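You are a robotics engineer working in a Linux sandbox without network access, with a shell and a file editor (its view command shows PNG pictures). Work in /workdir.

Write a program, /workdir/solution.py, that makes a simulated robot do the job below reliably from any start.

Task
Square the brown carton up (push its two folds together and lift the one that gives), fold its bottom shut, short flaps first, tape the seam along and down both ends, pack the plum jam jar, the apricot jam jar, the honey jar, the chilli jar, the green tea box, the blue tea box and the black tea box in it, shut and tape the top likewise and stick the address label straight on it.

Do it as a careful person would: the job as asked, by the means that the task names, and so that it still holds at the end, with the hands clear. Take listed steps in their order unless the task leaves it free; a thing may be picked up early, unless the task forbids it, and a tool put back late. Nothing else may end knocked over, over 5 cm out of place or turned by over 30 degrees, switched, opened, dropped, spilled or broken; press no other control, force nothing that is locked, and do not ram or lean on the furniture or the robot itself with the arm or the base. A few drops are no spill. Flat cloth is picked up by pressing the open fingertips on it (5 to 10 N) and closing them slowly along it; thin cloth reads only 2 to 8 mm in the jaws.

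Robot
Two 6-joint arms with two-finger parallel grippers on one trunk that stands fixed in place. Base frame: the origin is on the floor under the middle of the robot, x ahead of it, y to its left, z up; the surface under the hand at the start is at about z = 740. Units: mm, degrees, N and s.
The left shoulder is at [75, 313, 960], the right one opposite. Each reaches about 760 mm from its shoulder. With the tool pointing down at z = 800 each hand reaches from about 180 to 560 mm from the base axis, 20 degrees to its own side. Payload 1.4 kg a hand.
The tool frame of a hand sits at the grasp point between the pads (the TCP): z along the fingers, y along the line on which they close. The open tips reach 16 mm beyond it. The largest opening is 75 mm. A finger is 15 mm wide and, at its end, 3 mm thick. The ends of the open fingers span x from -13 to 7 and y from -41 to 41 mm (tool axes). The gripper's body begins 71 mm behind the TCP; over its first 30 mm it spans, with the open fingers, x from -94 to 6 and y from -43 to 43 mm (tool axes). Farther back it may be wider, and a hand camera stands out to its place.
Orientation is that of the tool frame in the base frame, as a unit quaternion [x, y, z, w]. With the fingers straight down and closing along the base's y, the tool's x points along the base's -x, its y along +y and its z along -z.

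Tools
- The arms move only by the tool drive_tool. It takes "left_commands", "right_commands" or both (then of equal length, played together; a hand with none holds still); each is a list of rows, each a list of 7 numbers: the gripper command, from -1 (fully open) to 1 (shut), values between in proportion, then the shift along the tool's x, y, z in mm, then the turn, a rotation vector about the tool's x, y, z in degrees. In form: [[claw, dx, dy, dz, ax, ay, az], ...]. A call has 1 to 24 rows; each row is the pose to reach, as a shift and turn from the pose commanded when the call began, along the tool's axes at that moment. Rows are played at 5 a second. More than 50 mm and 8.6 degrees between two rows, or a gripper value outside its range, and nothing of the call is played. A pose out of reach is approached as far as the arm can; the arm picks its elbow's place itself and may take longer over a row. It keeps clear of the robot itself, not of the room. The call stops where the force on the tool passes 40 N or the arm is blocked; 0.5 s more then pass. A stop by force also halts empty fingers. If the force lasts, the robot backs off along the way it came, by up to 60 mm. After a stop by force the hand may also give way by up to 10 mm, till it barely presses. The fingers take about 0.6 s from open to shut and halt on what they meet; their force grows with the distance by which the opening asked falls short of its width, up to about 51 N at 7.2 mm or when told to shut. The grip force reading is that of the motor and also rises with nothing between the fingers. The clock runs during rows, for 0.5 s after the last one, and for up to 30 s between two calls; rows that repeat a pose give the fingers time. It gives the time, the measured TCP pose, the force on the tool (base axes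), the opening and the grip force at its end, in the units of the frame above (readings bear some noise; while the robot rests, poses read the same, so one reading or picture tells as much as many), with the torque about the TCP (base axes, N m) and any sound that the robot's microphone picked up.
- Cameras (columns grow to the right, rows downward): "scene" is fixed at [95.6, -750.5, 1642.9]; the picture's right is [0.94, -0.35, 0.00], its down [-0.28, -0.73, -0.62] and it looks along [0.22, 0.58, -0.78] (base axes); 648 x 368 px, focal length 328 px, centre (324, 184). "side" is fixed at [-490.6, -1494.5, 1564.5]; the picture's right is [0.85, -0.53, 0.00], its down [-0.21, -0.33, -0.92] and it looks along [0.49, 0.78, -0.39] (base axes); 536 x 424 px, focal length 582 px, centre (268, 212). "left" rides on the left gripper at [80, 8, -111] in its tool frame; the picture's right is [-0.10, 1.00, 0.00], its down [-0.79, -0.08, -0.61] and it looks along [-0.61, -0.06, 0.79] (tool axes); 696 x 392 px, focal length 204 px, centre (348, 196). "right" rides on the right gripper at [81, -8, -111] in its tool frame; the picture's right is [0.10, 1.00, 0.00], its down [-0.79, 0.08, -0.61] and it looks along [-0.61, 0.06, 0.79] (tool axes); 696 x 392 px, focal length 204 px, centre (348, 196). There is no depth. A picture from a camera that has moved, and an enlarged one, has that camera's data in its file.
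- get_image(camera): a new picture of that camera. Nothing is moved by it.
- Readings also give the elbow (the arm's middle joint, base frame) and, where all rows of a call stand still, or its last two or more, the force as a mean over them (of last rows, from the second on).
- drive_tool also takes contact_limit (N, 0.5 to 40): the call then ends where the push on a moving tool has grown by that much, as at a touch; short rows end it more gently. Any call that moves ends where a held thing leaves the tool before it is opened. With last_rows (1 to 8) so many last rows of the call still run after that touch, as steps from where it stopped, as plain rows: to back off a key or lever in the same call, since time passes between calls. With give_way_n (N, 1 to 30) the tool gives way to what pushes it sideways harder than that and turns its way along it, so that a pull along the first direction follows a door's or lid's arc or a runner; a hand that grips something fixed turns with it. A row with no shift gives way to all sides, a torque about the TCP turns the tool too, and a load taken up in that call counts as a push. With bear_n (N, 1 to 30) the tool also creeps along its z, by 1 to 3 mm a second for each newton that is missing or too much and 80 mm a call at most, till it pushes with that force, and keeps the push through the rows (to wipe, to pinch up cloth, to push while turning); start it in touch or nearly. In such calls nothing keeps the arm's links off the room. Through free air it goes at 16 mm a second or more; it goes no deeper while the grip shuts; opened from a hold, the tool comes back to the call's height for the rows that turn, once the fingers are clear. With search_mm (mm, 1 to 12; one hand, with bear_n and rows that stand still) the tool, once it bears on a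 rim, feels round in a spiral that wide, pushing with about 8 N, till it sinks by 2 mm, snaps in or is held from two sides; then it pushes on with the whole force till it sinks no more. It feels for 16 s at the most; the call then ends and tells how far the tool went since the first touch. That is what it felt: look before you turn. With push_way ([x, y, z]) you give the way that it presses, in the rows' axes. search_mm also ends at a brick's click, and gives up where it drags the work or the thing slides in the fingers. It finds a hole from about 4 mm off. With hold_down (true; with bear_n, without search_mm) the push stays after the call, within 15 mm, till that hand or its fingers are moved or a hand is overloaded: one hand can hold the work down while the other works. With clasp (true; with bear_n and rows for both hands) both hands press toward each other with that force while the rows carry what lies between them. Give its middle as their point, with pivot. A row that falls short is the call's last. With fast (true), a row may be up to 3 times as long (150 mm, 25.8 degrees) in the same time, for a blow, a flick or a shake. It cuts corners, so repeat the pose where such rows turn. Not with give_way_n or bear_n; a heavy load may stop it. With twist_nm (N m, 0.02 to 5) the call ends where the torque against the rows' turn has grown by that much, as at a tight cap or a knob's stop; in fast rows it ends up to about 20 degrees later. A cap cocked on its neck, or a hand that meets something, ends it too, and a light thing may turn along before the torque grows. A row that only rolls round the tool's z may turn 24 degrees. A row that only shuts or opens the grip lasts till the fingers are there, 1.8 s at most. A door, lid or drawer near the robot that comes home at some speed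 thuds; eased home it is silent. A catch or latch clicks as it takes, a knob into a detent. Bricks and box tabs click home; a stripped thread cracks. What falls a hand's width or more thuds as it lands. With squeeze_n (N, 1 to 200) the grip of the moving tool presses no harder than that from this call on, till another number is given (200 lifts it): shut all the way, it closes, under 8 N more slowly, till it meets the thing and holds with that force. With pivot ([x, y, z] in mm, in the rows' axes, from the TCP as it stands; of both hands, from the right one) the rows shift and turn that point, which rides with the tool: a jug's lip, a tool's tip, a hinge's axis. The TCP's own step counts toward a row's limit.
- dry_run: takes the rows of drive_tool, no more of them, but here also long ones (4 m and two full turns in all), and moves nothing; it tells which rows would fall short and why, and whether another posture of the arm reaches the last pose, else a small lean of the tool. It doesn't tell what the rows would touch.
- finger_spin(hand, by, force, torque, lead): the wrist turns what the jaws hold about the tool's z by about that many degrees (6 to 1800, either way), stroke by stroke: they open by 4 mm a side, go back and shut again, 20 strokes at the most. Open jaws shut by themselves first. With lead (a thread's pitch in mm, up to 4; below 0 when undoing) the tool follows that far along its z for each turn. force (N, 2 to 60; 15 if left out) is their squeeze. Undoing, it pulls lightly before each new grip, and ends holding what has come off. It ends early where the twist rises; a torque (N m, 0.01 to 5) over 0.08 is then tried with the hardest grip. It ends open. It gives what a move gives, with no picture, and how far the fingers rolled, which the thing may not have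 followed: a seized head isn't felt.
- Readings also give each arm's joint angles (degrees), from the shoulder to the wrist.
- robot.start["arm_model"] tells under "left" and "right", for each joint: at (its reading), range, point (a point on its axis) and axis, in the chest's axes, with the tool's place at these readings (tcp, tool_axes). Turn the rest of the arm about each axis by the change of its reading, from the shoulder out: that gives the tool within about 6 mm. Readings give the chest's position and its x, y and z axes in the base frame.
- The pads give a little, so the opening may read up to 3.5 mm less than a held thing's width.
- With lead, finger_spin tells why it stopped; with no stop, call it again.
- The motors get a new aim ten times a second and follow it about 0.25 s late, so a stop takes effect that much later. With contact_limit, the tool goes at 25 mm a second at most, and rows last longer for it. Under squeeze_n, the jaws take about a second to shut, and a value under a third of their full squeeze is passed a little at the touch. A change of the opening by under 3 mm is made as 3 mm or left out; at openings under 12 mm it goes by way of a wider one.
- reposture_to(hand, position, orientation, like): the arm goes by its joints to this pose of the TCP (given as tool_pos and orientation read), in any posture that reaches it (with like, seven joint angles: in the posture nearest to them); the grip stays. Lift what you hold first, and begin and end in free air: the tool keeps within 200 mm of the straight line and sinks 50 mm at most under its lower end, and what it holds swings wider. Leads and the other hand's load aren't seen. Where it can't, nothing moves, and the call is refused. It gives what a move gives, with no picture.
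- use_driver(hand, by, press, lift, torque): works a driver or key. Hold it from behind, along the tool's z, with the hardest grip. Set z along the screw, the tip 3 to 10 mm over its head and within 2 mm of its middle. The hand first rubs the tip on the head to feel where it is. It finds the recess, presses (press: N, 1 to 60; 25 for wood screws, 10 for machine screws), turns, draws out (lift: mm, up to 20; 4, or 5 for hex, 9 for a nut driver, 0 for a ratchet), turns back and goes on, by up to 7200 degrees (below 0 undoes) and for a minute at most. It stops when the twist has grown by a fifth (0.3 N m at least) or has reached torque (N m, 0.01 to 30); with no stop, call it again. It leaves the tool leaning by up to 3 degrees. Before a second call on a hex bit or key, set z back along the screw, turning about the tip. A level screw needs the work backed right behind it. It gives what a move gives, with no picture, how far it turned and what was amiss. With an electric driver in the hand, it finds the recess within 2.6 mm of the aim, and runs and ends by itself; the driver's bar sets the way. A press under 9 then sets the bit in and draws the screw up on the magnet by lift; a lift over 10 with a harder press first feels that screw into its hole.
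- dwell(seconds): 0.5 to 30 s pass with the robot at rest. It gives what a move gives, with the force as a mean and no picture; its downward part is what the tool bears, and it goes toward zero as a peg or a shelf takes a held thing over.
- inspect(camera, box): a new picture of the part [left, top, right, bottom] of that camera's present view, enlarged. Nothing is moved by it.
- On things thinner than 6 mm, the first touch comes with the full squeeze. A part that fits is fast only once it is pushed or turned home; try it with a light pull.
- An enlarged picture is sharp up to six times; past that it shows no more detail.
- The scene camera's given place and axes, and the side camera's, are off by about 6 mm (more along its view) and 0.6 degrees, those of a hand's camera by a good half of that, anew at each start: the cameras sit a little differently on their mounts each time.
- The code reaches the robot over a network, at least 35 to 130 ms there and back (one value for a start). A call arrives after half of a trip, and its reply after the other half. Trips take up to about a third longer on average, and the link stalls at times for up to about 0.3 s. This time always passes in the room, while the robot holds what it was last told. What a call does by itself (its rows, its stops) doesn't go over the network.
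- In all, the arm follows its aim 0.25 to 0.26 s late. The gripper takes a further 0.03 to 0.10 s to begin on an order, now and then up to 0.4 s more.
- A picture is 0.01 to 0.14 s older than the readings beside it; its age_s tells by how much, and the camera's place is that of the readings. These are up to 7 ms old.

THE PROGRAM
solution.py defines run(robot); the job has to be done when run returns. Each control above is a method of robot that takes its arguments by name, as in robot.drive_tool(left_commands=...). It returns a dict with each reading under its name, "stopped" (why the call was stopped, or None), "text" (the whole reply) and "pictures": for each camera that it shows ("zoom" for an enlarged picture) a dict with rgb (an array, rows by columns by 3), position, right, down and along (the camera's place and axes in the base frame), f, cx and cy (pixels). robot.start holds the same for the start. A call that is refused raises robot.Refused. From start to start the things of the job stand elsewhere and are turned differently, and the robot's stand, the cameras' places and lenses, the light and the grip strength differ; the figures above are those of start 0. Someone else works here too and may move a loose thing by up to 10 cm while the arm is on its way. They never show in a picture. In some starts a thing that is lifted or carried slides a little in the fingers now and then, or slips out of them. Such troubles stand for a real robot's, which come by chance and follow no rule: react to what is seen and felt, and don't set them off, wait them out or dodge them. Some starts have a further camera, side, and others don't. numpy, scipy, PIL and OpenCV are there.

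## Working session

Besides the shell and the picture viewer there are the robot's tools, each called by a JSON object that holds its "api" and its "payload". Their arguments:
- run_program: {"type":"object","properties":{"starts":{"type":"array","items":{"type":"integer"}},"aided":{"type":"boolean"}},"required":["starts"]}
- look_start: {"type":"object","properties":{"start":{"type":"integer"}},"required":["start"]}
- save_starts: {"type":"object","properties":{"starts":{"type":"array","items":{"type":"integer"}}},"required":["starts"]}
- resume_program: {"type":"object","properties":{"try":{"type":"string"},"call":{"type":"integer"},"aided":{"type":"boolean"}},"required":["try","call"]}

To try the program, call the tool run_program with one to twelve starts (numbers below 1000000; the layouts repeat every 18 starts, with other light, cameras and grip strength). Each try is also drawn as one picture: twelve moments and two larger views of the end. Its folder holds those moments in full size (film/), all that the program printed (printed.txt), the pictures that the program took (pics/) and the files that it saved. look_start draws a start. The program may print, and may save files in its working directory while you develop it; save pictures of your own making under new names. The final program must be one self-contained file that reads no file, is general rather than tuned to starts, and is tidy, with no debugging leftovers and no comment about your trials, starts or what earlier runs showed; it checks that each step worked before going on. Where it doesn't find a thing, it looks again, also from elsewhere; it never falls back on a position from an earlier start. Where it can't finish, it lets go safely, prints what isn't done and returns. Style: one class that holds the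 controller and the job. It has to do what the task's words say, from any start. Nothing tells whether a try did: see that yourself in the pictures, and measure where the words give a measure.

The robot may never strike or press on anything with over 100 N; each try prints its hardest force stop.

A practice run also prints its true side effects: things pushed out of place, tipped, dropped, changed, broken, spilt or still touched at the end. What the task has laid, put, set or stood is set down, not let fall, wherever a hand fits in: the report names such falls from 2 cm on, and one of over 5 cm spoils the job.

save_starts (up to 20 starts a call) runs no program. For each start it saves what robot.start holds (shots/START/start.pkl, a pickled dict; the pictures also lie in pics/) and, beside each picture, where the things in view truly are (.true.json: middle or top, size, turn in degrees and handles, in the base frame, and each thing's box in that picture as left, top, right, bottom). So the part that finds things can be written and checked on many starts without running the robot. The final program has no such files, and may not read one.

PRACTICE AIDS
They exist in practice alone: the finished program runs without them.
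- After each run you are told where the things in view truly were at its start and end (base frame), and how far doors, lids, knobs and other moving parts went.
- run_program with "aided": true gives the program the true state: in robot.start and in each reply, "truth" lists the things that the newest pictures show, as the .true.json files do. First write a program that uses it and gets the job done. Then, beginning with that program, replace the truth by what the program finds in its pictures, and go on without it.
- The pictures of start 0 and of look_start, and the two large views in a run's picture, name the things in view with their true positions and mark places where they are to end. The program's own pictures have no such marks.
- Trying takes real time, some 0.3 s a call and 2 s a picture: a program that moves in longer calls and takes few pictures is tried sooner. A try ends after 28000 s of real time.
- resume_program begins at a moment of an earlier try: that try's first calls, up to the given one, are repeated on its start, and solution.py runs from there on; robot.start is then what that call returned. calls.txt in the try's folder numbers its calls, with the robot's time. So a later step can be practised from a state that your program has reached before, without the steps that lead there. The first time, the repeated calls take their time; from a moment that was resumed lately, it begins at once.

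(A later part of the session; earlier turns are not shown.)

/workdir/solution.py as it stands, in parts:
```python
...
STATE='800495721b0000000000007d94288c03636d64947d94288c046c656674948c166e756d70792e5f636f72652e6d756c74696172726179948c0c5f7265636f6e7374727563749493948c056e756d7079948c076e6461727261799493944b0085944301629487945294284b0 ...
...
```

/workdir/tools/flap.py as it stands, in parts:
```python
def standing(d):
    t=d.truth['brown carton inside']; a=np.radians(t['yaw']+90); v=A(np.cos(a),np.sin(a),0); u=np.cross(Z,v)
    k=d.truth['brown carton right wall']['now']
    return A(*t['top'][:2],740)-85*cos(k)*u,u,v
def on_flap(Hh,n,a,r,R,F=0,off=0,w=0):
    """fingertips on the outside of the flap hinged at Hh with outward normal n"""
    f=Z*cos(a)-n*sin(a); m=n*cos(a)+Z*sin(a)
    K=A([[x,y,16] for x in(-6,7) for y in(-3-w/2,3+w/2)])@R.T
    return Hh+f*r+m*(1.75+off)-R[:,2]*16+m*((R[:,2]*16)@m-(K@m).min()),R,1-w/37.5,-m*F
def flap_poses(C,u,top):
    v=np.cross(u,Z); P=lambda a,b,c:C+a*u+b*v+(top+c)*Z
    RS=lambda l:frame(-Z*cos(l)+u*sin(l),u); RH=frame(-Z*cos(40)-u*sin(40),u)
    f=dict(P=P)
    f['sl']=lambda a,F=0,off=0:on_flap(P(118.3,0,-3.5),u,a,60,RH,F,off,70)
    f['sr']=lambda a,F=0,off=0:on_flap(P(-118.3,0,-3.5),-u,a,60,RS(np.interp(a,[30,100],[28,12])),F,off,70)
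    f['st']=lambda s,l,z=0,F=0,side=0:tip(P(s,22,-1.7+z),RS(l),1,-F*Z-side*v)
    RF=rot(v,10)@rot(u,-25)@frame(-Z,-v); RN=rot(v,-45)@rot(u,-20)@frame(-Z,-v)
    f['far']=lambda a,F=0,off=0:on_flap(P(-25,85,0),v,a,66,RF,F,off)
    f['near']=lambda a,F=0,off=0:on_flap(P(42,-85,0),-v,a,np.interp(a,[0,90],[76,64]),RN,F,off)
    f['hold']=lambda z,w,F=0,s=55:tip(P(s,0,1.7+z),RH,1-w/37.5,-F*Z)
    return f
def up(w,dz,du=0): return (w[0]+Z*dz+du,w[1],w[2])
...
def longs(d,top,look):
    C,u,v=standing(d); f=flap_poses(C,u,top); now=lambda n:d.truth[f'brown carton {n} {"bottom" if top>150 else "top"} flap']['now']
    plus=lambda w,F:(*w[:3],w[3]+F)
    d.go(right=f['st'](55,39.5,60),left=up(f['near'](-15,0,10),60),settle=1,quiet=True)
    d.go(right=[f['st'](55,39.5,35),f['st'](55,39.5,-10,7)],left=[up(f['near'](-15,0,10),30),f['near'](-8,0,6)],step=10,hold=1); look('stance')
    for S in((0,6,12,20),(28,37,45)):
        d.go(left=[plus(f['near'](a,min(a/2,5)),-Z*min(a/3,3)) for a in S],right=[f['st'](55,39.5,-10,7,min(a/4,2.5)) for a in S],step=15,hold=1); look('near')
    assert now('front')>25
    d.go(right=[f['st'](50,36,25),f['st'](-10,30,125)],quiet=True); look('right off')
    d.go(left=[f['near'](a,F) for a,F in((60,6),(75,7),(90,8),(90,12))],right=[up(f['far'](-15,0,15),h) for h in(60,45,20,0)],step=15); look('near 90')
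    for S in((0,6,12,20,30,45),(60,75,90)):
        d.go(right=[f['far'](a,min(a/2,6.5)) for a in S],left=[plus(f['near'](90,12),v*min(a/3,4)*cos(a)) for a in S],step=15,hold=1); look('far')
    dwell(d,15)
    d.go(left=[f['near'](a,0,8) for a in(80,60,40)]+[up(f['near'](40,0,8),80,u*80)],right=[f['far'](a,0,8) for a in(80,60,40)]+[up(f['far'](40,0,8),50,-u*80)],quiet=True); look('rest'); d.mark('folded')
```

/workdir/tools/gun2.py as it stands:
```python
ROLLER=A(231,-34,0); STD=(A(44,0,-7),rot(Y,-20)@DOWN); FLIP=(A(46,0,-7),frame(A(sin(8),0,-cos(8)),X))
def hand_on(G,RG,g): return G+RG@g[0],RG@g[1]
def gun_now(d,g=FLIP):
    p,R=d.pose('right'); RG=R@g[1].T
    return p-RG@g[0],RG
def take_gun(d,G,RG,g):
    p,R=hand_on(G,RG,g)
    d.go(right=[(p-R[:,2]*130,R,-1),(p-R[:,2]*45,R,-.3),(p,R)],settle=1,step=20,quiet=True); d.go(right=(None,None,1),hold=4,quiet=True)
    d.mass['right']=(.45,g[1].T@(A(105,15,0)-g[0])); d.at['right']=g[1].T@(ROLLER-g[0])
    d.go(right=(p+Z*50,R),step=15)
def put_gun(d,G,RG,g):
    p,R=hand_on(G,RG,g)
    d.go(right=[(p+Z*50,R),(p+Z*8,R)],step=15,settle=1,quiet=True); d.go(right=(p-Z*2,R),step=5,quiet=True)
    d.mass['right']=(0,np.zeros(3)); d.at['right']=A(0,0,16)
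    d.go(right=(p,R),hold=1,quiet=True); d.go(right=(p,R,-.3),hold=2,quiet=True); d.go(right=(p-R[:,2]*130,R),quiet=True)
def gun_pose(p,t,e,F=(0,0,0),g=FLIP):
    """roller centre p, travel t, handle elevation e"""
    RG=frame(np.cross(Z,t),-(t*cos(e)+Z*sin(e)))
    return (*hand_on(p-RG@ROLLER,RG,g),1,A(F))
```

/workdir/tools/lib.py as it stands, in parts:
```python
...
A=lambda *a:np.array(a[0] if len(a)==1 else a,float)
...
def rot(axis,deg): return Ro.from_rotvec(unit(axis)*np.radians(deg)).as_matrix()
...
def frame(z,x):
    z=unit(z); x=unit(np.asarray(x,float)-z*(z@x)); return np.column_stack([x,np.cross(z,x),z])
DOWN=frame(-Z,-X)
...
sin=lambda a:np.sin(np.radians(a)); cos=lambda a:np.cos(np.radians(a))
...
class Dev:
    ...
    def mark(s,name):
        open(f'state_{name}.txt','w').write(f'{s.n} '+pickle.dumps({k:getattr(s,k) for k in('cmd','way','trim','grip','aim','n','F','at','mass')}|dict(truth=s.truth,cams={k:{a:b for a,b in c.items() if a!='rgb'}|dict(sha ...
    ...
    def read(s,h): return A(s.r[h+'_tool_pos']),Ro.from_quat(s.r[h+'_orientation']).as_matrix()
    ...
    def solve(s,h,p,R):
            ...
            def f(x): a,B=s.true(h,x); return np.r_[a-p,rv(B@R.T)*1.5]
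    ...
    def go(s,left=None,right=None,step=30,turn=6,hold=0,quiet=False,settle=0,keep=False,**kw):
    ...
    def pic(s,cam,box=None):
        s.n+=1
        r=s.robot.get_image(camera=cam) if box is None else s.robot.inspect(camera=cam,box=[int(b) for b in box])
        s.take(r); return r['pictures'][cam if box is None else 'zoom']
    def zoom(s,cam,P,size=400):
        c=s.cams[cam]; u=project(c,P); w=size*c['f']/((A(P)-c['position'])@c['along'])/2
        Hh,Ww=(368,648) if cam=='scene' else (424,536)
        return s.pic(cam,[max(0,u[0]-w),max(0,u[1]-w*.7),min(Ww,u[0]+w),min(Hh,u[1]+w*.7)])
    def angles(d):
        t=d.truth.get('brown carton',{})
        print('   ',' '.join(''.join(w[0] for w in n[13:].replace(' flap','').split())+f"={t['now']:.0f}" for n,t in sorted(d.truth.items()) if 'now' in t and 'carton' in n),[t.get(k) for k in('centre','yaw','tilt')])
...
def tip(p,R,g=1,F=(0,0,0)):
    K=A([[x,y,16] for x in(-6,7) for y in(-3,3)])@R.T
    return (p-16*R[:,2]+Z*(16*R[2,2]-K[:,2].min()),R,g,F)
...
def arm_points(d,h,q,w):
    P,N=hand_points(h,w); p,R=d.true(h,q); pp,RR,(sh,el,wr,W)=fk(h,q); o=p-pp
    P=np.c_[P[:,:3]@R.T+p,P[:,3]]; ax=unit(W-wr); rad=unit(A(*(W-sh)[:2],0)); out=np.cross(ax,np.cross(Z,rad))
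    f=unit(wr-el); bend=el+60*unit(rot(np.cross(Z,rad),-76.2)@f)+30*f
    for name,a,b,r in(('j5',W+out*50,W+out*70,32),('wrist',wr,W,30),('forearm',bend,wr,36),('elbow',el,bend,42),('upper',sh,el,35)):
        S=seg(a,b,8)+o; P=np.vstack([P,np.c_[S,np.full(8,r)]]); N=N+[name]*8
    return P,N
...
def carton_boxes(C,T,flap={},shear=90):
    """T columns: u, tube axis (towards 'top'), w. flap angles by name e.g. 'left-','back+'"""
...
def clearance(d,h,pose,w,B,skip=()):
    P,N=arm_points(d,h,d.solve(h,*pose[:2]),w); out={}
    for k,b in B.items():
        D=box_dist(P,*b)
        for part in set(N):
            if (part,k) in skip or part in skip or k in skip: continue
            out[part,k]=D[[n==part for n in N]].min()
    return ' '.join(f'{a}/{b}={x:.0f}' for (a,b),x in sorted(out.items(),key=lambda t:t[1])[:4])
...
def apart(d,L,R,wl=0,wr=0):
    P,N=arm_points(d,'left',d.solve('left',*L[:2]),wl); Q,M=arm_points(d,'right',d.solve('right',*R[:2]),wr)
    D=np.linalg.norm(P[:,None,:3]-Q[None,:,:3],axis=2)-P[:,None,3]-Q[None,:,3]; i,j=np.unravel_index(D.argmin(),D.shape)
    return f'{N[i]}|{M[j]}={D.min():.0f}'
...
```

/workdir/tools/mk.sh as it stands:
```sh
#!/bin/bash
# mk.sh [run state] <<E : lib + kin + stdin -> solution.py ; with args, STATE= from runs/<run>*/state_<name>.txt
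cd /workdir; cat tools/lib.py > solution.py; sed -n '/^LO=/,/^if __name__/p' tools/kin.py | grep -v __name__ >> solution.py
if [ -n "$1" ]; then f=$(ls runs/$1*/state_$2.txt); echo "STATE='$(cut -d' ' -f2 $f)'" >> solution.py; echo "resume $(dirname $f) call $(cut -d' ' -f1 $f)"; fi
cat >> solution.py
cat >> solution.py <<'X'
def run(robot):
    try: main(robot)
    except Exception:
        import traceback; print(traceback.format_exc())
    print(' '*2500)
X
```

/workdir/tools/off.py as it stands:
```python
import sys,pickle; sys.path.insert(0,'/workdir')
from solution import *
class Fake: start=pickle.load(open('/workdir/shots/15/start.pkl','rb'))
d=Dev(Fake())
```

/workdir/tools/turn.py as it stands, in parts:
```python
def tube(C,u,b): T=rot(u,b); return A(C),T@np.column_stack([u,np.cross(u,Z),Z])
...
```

View /workdir/view/a.png

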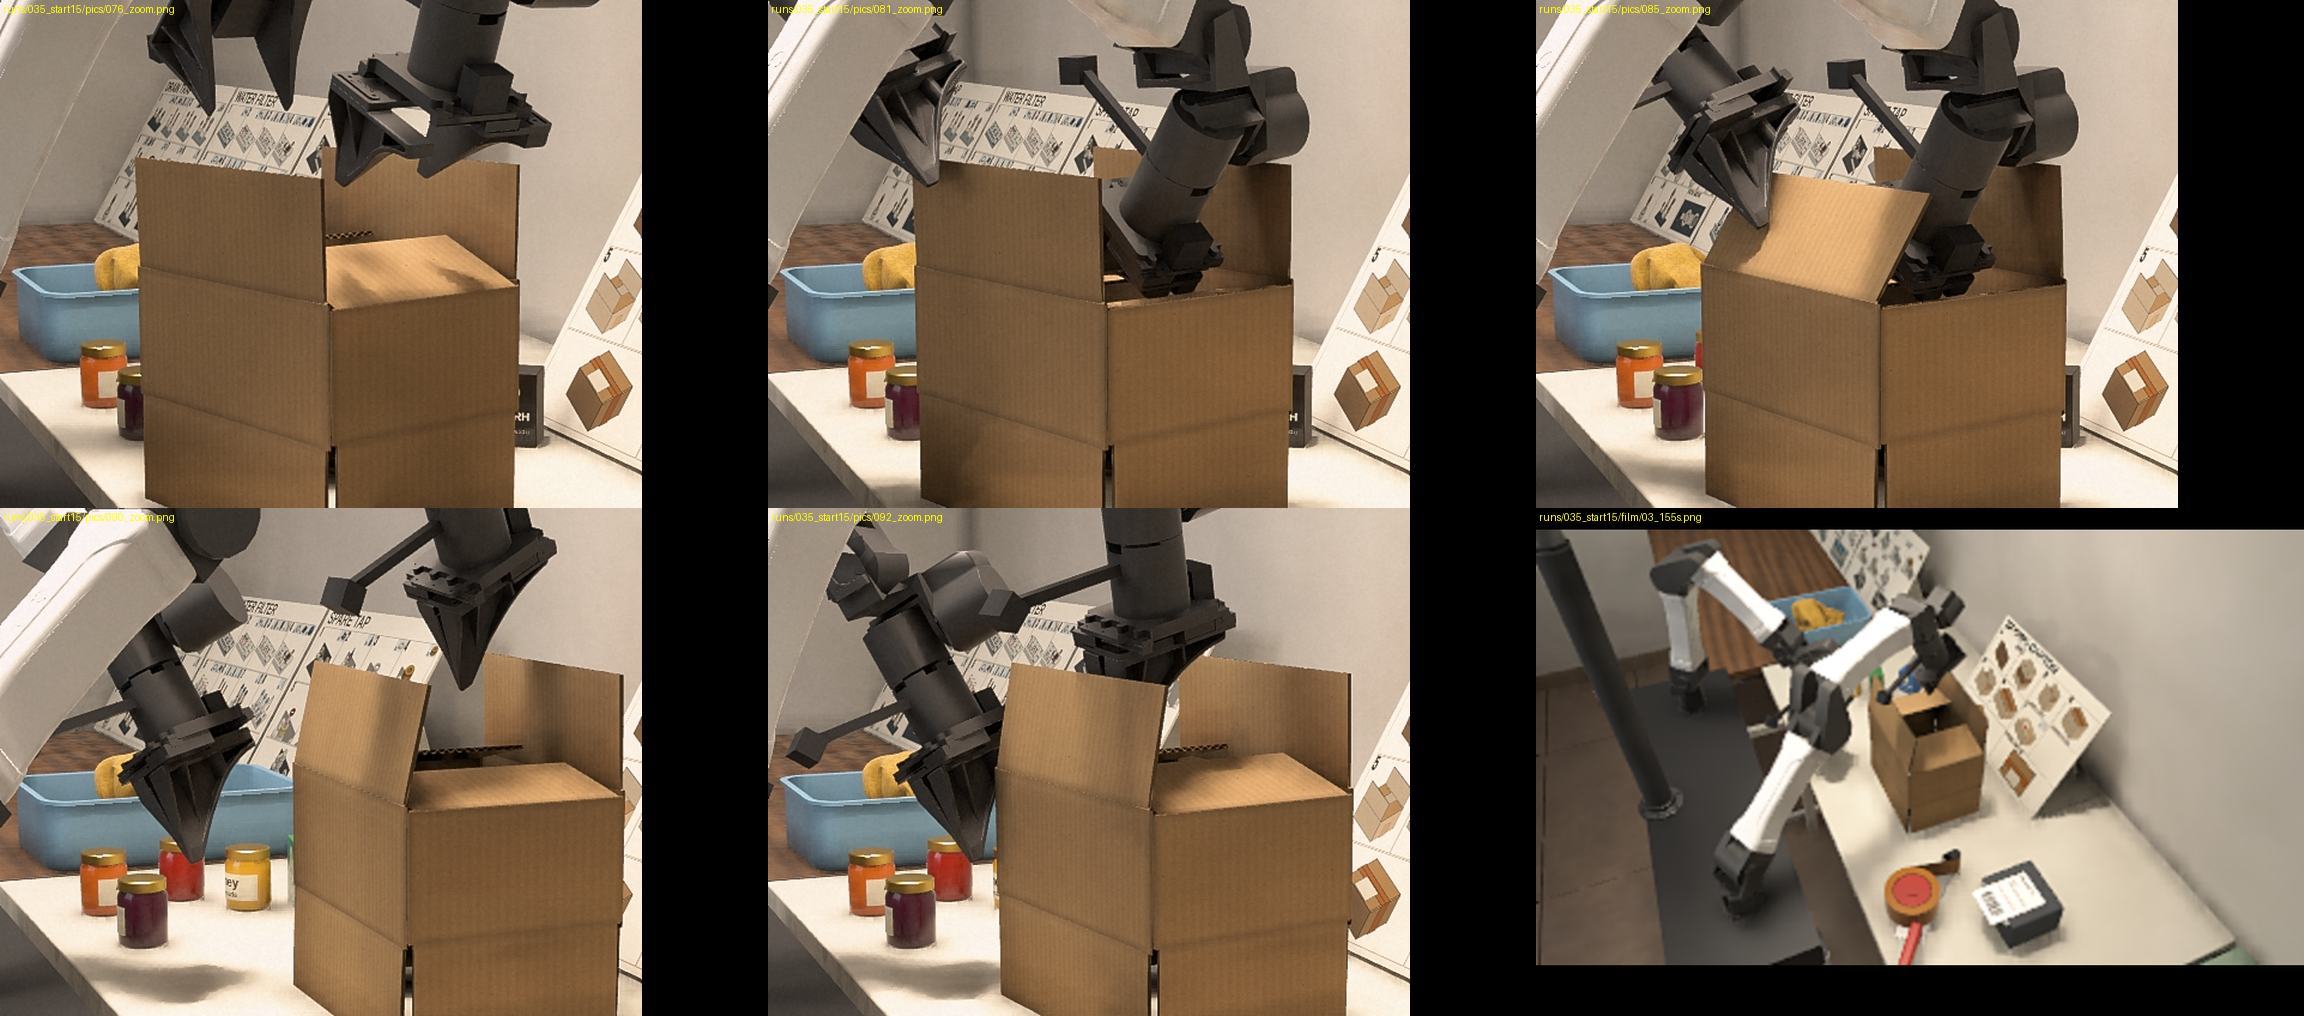

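```bash
cd /workdir
sed -i "s/('j5',W+out\*50,W+out\*70,32)/('j5',W+out*50,W+out*70,38)/" tools/lib.py
python3 - <<'E'
s=open('/workdir/tools/flap.py').read()
a=s.index("    f['st']="); b=s.index("    return f")
s=s[:a]+"""    f['wedge']=lambda z,F=0,g=-1,s=0:tip(P(s,28,-1.7+z),rot(u,-25)@frame(-Z,-v),g,-F*Z)
    def pinch(a,g,back=0,F=0):
        T=rot(u,-a); R=T@frame(-Z*cos(60)-u*sin(60),u)
        return P(0,-85,0)+T@(100*u+66*Z)-R[:,2]*back,R,g,-F*Z
    f['pinch']=pinch
    def far(a,F=0,off=0):
        k=np.interp(a,[25,90],[38,12])
        return on_flap(P(-35,85,0),v,a,64,rot(v,12)@rot(u,-k)@frame(-Z,-v),F,off+max(0,22*np.tan(np.radians(k-a))))
    f['far']=far
    def near(a,F=0,off=0):
        p,R,g,F=on_flap(P(60,-85,0),-v,a,55,RH,F,off,57)
        return p,R,g,F
    f['near']=near
    f['hold']=lambda z,w,F=0,s=60:tip(P(s,0,1.7+z),RH,1-w/37.5,-F*Z)
"""+s[b:]
s=s.replace("p,R,g,F=on_flap(P(60,-85,0),-v,a,55,RH,F,off,57)\n        return p,R,g,F","p,R,g,F=on_flap(P(60,-85,0),-v,a,55,RH,F,off)\n        return p+v*30,R,1-57/37.5,F")
a=s.index("    d.go(right=f['st'](55,39.5,60)")
s=s[:a]+"""    d.go(right=f['wedge'](60),left=f['pinch'](0,-.6,70),settle=1,quiet=True)
    d.go(left=f['pinch'](0,-.6),step=15,quiet=True); d.go(left=f['pinch'](0,1),hold=3,quiet=True); look('pinched'); d.pic('right')
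    d.go(right=[f['wedge'](35),f['wedge'](-12,6)],step=8,hold=1); look('wedge'); d.pic('right')
    d.go(left=[f['pinch'](a,1,0,3) for a in(0,15,30,45)],step=10,turn=4,hold=1); look('near'); assert now('front')>25
    d.go(right=[f['wedge'](-5,0,.3),f['wedge'](-5,0,1),f['wedge'](40,0,1),up(f['far'](0,0,15),50)],quiet=True); look('right off'); d.mark('near')
    d.go(right=f['far'](0,0,8),step=15,quiet=True)
    for S in((0,6,12,20,30,45),(60,75,90)):
        d.go(right=[f['far'](a,min(a/2,5.5)) for a in S],left=[plus(f['pinch'](40,1,0,3),v*min(a/3,3)*cos(a)) for a in S],step=15,hold=1); look('far')
    assert now('back')>70
    d.go(left=[f['pinch'](35,1),f['pinch'](25,.4),f['pinch'](25,.4),f['pinch'](25,.4,60)],right=[f['far'](90,9)]*4,step=15,quiet=True); look('let go')
    d.go(left=[up(f['near'](15,0,8),40,u*40),f['near'](15,0,8)],quiet=True)
    d.go(left=[f['near'](a,F) for a,F in((25,2),(40,5),(55,6),(70,6),(85,7))]+[f['hold'](0,57,12)],step=12,hold=1); look('both')
    d.go(right=[f['far'](90,0,10),up(f['far'](90),90,-u*60)],quiet=True); look('held'); d.mark('folded')
"""
open('/workdir/tools/flap.py','w').write(s)
E
cat > /tmp/m.py <<'E'
PARK=(A(299,-473,769),rot(Z,51))
def main(robot):
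    d=Dev(robot,state=STATE)
    def look(tag=''): d.zoom('side',A(430,-30,930),500); print(tag,end=''); d.angles()
    longs(d,187,look)
    C,u,v=standing(d); f=flap_poses(C,u,187); assert d.truth['brown carton front bottom flap']['now']>70
    p,R=hand_on(*PARK,FLIP); d.go(right=[(A(380,-300,1000),DOWN),(p+Z*200,R)],quiet=True)
    take_gun(d,*PARK,FLIP); d.go(right=(p+Z*200,R),quiet=True)
    d.go(right=gun_pose(f['P'](-190,0,-30),u,92)); look('gun'); d.pic('left'); d.mark('gun')
E
cat tools/flap.py tools/gun2.py /tmp/m.py | tools/mk.sh 033 short
cat > /tmp/c.py <<'E'
exec(open('/workdir/tools/off.py').read())
C=A(411,-52,740);u=rot(Z,17)@Y;v=np.cross(u,Z);f=flap_poses(C,u,187);P=f['P']
def chk(tag,L,R,**k):
    b={n:b for n,b in carton_boxes(C+Z*(187-50.5),np.column_stack([u,Z,v]),{a+'+':x for a,x in k.items()}).items() if '-' not in n}
    wl,wr=37.5*(1-L[2]),37.5*(1-R[2])
    print(tag,d.solve('left',*L[:2]).round(),d.solve('right',*R[:2]).round(),apart(d,L,R,wl,wr),'\n    L',clearance(d,'left',L,wl,b,('tip',)),'\n    R',clearance(d,'right',R,wr,b,('tip',)))
chk('pre',f['pinch'](0,-.6,70),f['wedge'](60),left=71,right=71)
chk('p0',f['pinch'](0,-.6),f['wedge'](-12),left=98,right=98)
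chk('p45',f['pinch'](45,.9),f['wedge'](-12),left=98,right=98,front=45)
chk('f0',f['pinch'](45,.9),f['far'](0,0,8),left=88,right=88,front=45)
chk('f45',f['pinch'](40,.9),f['far'](45),left=88,right=88,front=40,back=45)
chk('f90',f['pinch'](40,.9),f['far'](90),left=90,right=90,front=40,back=90)
chk('n15',f['near'](15,0,8),f['far'](90),left=90,right=90,front=22,back=90)
chk('hold',f['hold'](0,57),f['far'](90),left=90,right=90,front=90,back=90)
E
python3 /tmp/c.py
```

```text
resume runs/033_start15 call 57
pre [ 31. -29. 131.  22.  55. -21.] [36. 29. 63. 65. 98. 13.] tip|finger=96 
    L finger/front+=56 finger/left+=109 finger/left=110 finger/front=111 
    R finger/back+=45 finger/left+=49 finger/right+=49 camera/front+=50
p0 [ 41. -17. 133.   5.  62. -14.] [36. 28. 81. 48. 98. 13.] tip|finger=45 
    L finger/front+=28 body/front+=49 finger/left+=64 finger/left=66 
    R stalk/front+=-0 camera/front+=0 finger/back+=7 finger/left+=15
p45 [ 73. -24. 153. -22. 110. -37.] [36. 28. 81. 48. 98. 13.] tip|camera=83 
    L finger/front+=60 finger/front=60 finger/left=65 finger/left+=66 
    R finger/back+=7 finger/front+=10 body/front+=11 finger/left+=15
f0 [ 73. -24. 153. -22. 110. -37.] [25. 32. 64. 45. 86. 10.] tip|camera=166 
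    L finger/front+=60 finger/front=60 finger/left=65 finger/left+=65 
    R finger/back+=2 body/back+=40 camera/front+=41 stalk/front+=55
f45 [ 69. -25. 151. -17. 105. -34.] [26. 23. 78. 49. 85. 10.] tip|camera=147 
    L finger/front+=57 finger/front=60 finger/left+=65 finger/left=65 
    R finger/back+=4 finger/front+=48 body/front+=54 body/back+=59
f90 [ 69. -25. 151. -17. 105. -34.] [25. 36. 65. 66. 81.  7.] tip|camera=151 
    L finger/front+=57 finger/front=60 finger/left=65 finger/left+=65 
    R finger/back+=17 finger/right+=20 finger/front+=27 body/front+=28
n15 [ 44.   3. 102.  34.  72. -20.] [25. 36. 65. 66. 81.  7.] finger|body=69 
    L finger/front+=21 body/front+=39 finger/front=67 finger/back+=67 
    R finger/back+=17 finger/right+=20 camera/front+=32 stalk/front+=41
hold [ 36.  12. 103.  27.  67. -26.] [25. 36. 65. 66. 81.  7.] finger|body=52 
    L finger/back+=14 finger/front+=14 finger/left+=18 finger/left=43 
    R finger/back+=17 finger/front+=19 finger/right+=20 finger/back=54
```

```bash
cd /workdir; ls tools; ls runs | tail -5
```

```text
ba.py
ba2.py
ba3.py
ba4.py
ba5.py
fit0.py
fit1.py
fit2.py
fit3.py
flap.py
gun.py
gun2.py
kin.py
last.sh
lay.py
lib.py
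lib_old.py
mk.sh
mont.py
off.py
pin.py
rect.py
sq.py
summ.py
topviews.py
turn.py
031_start15
032_start15
033_start15
034_start15
035_start15
```

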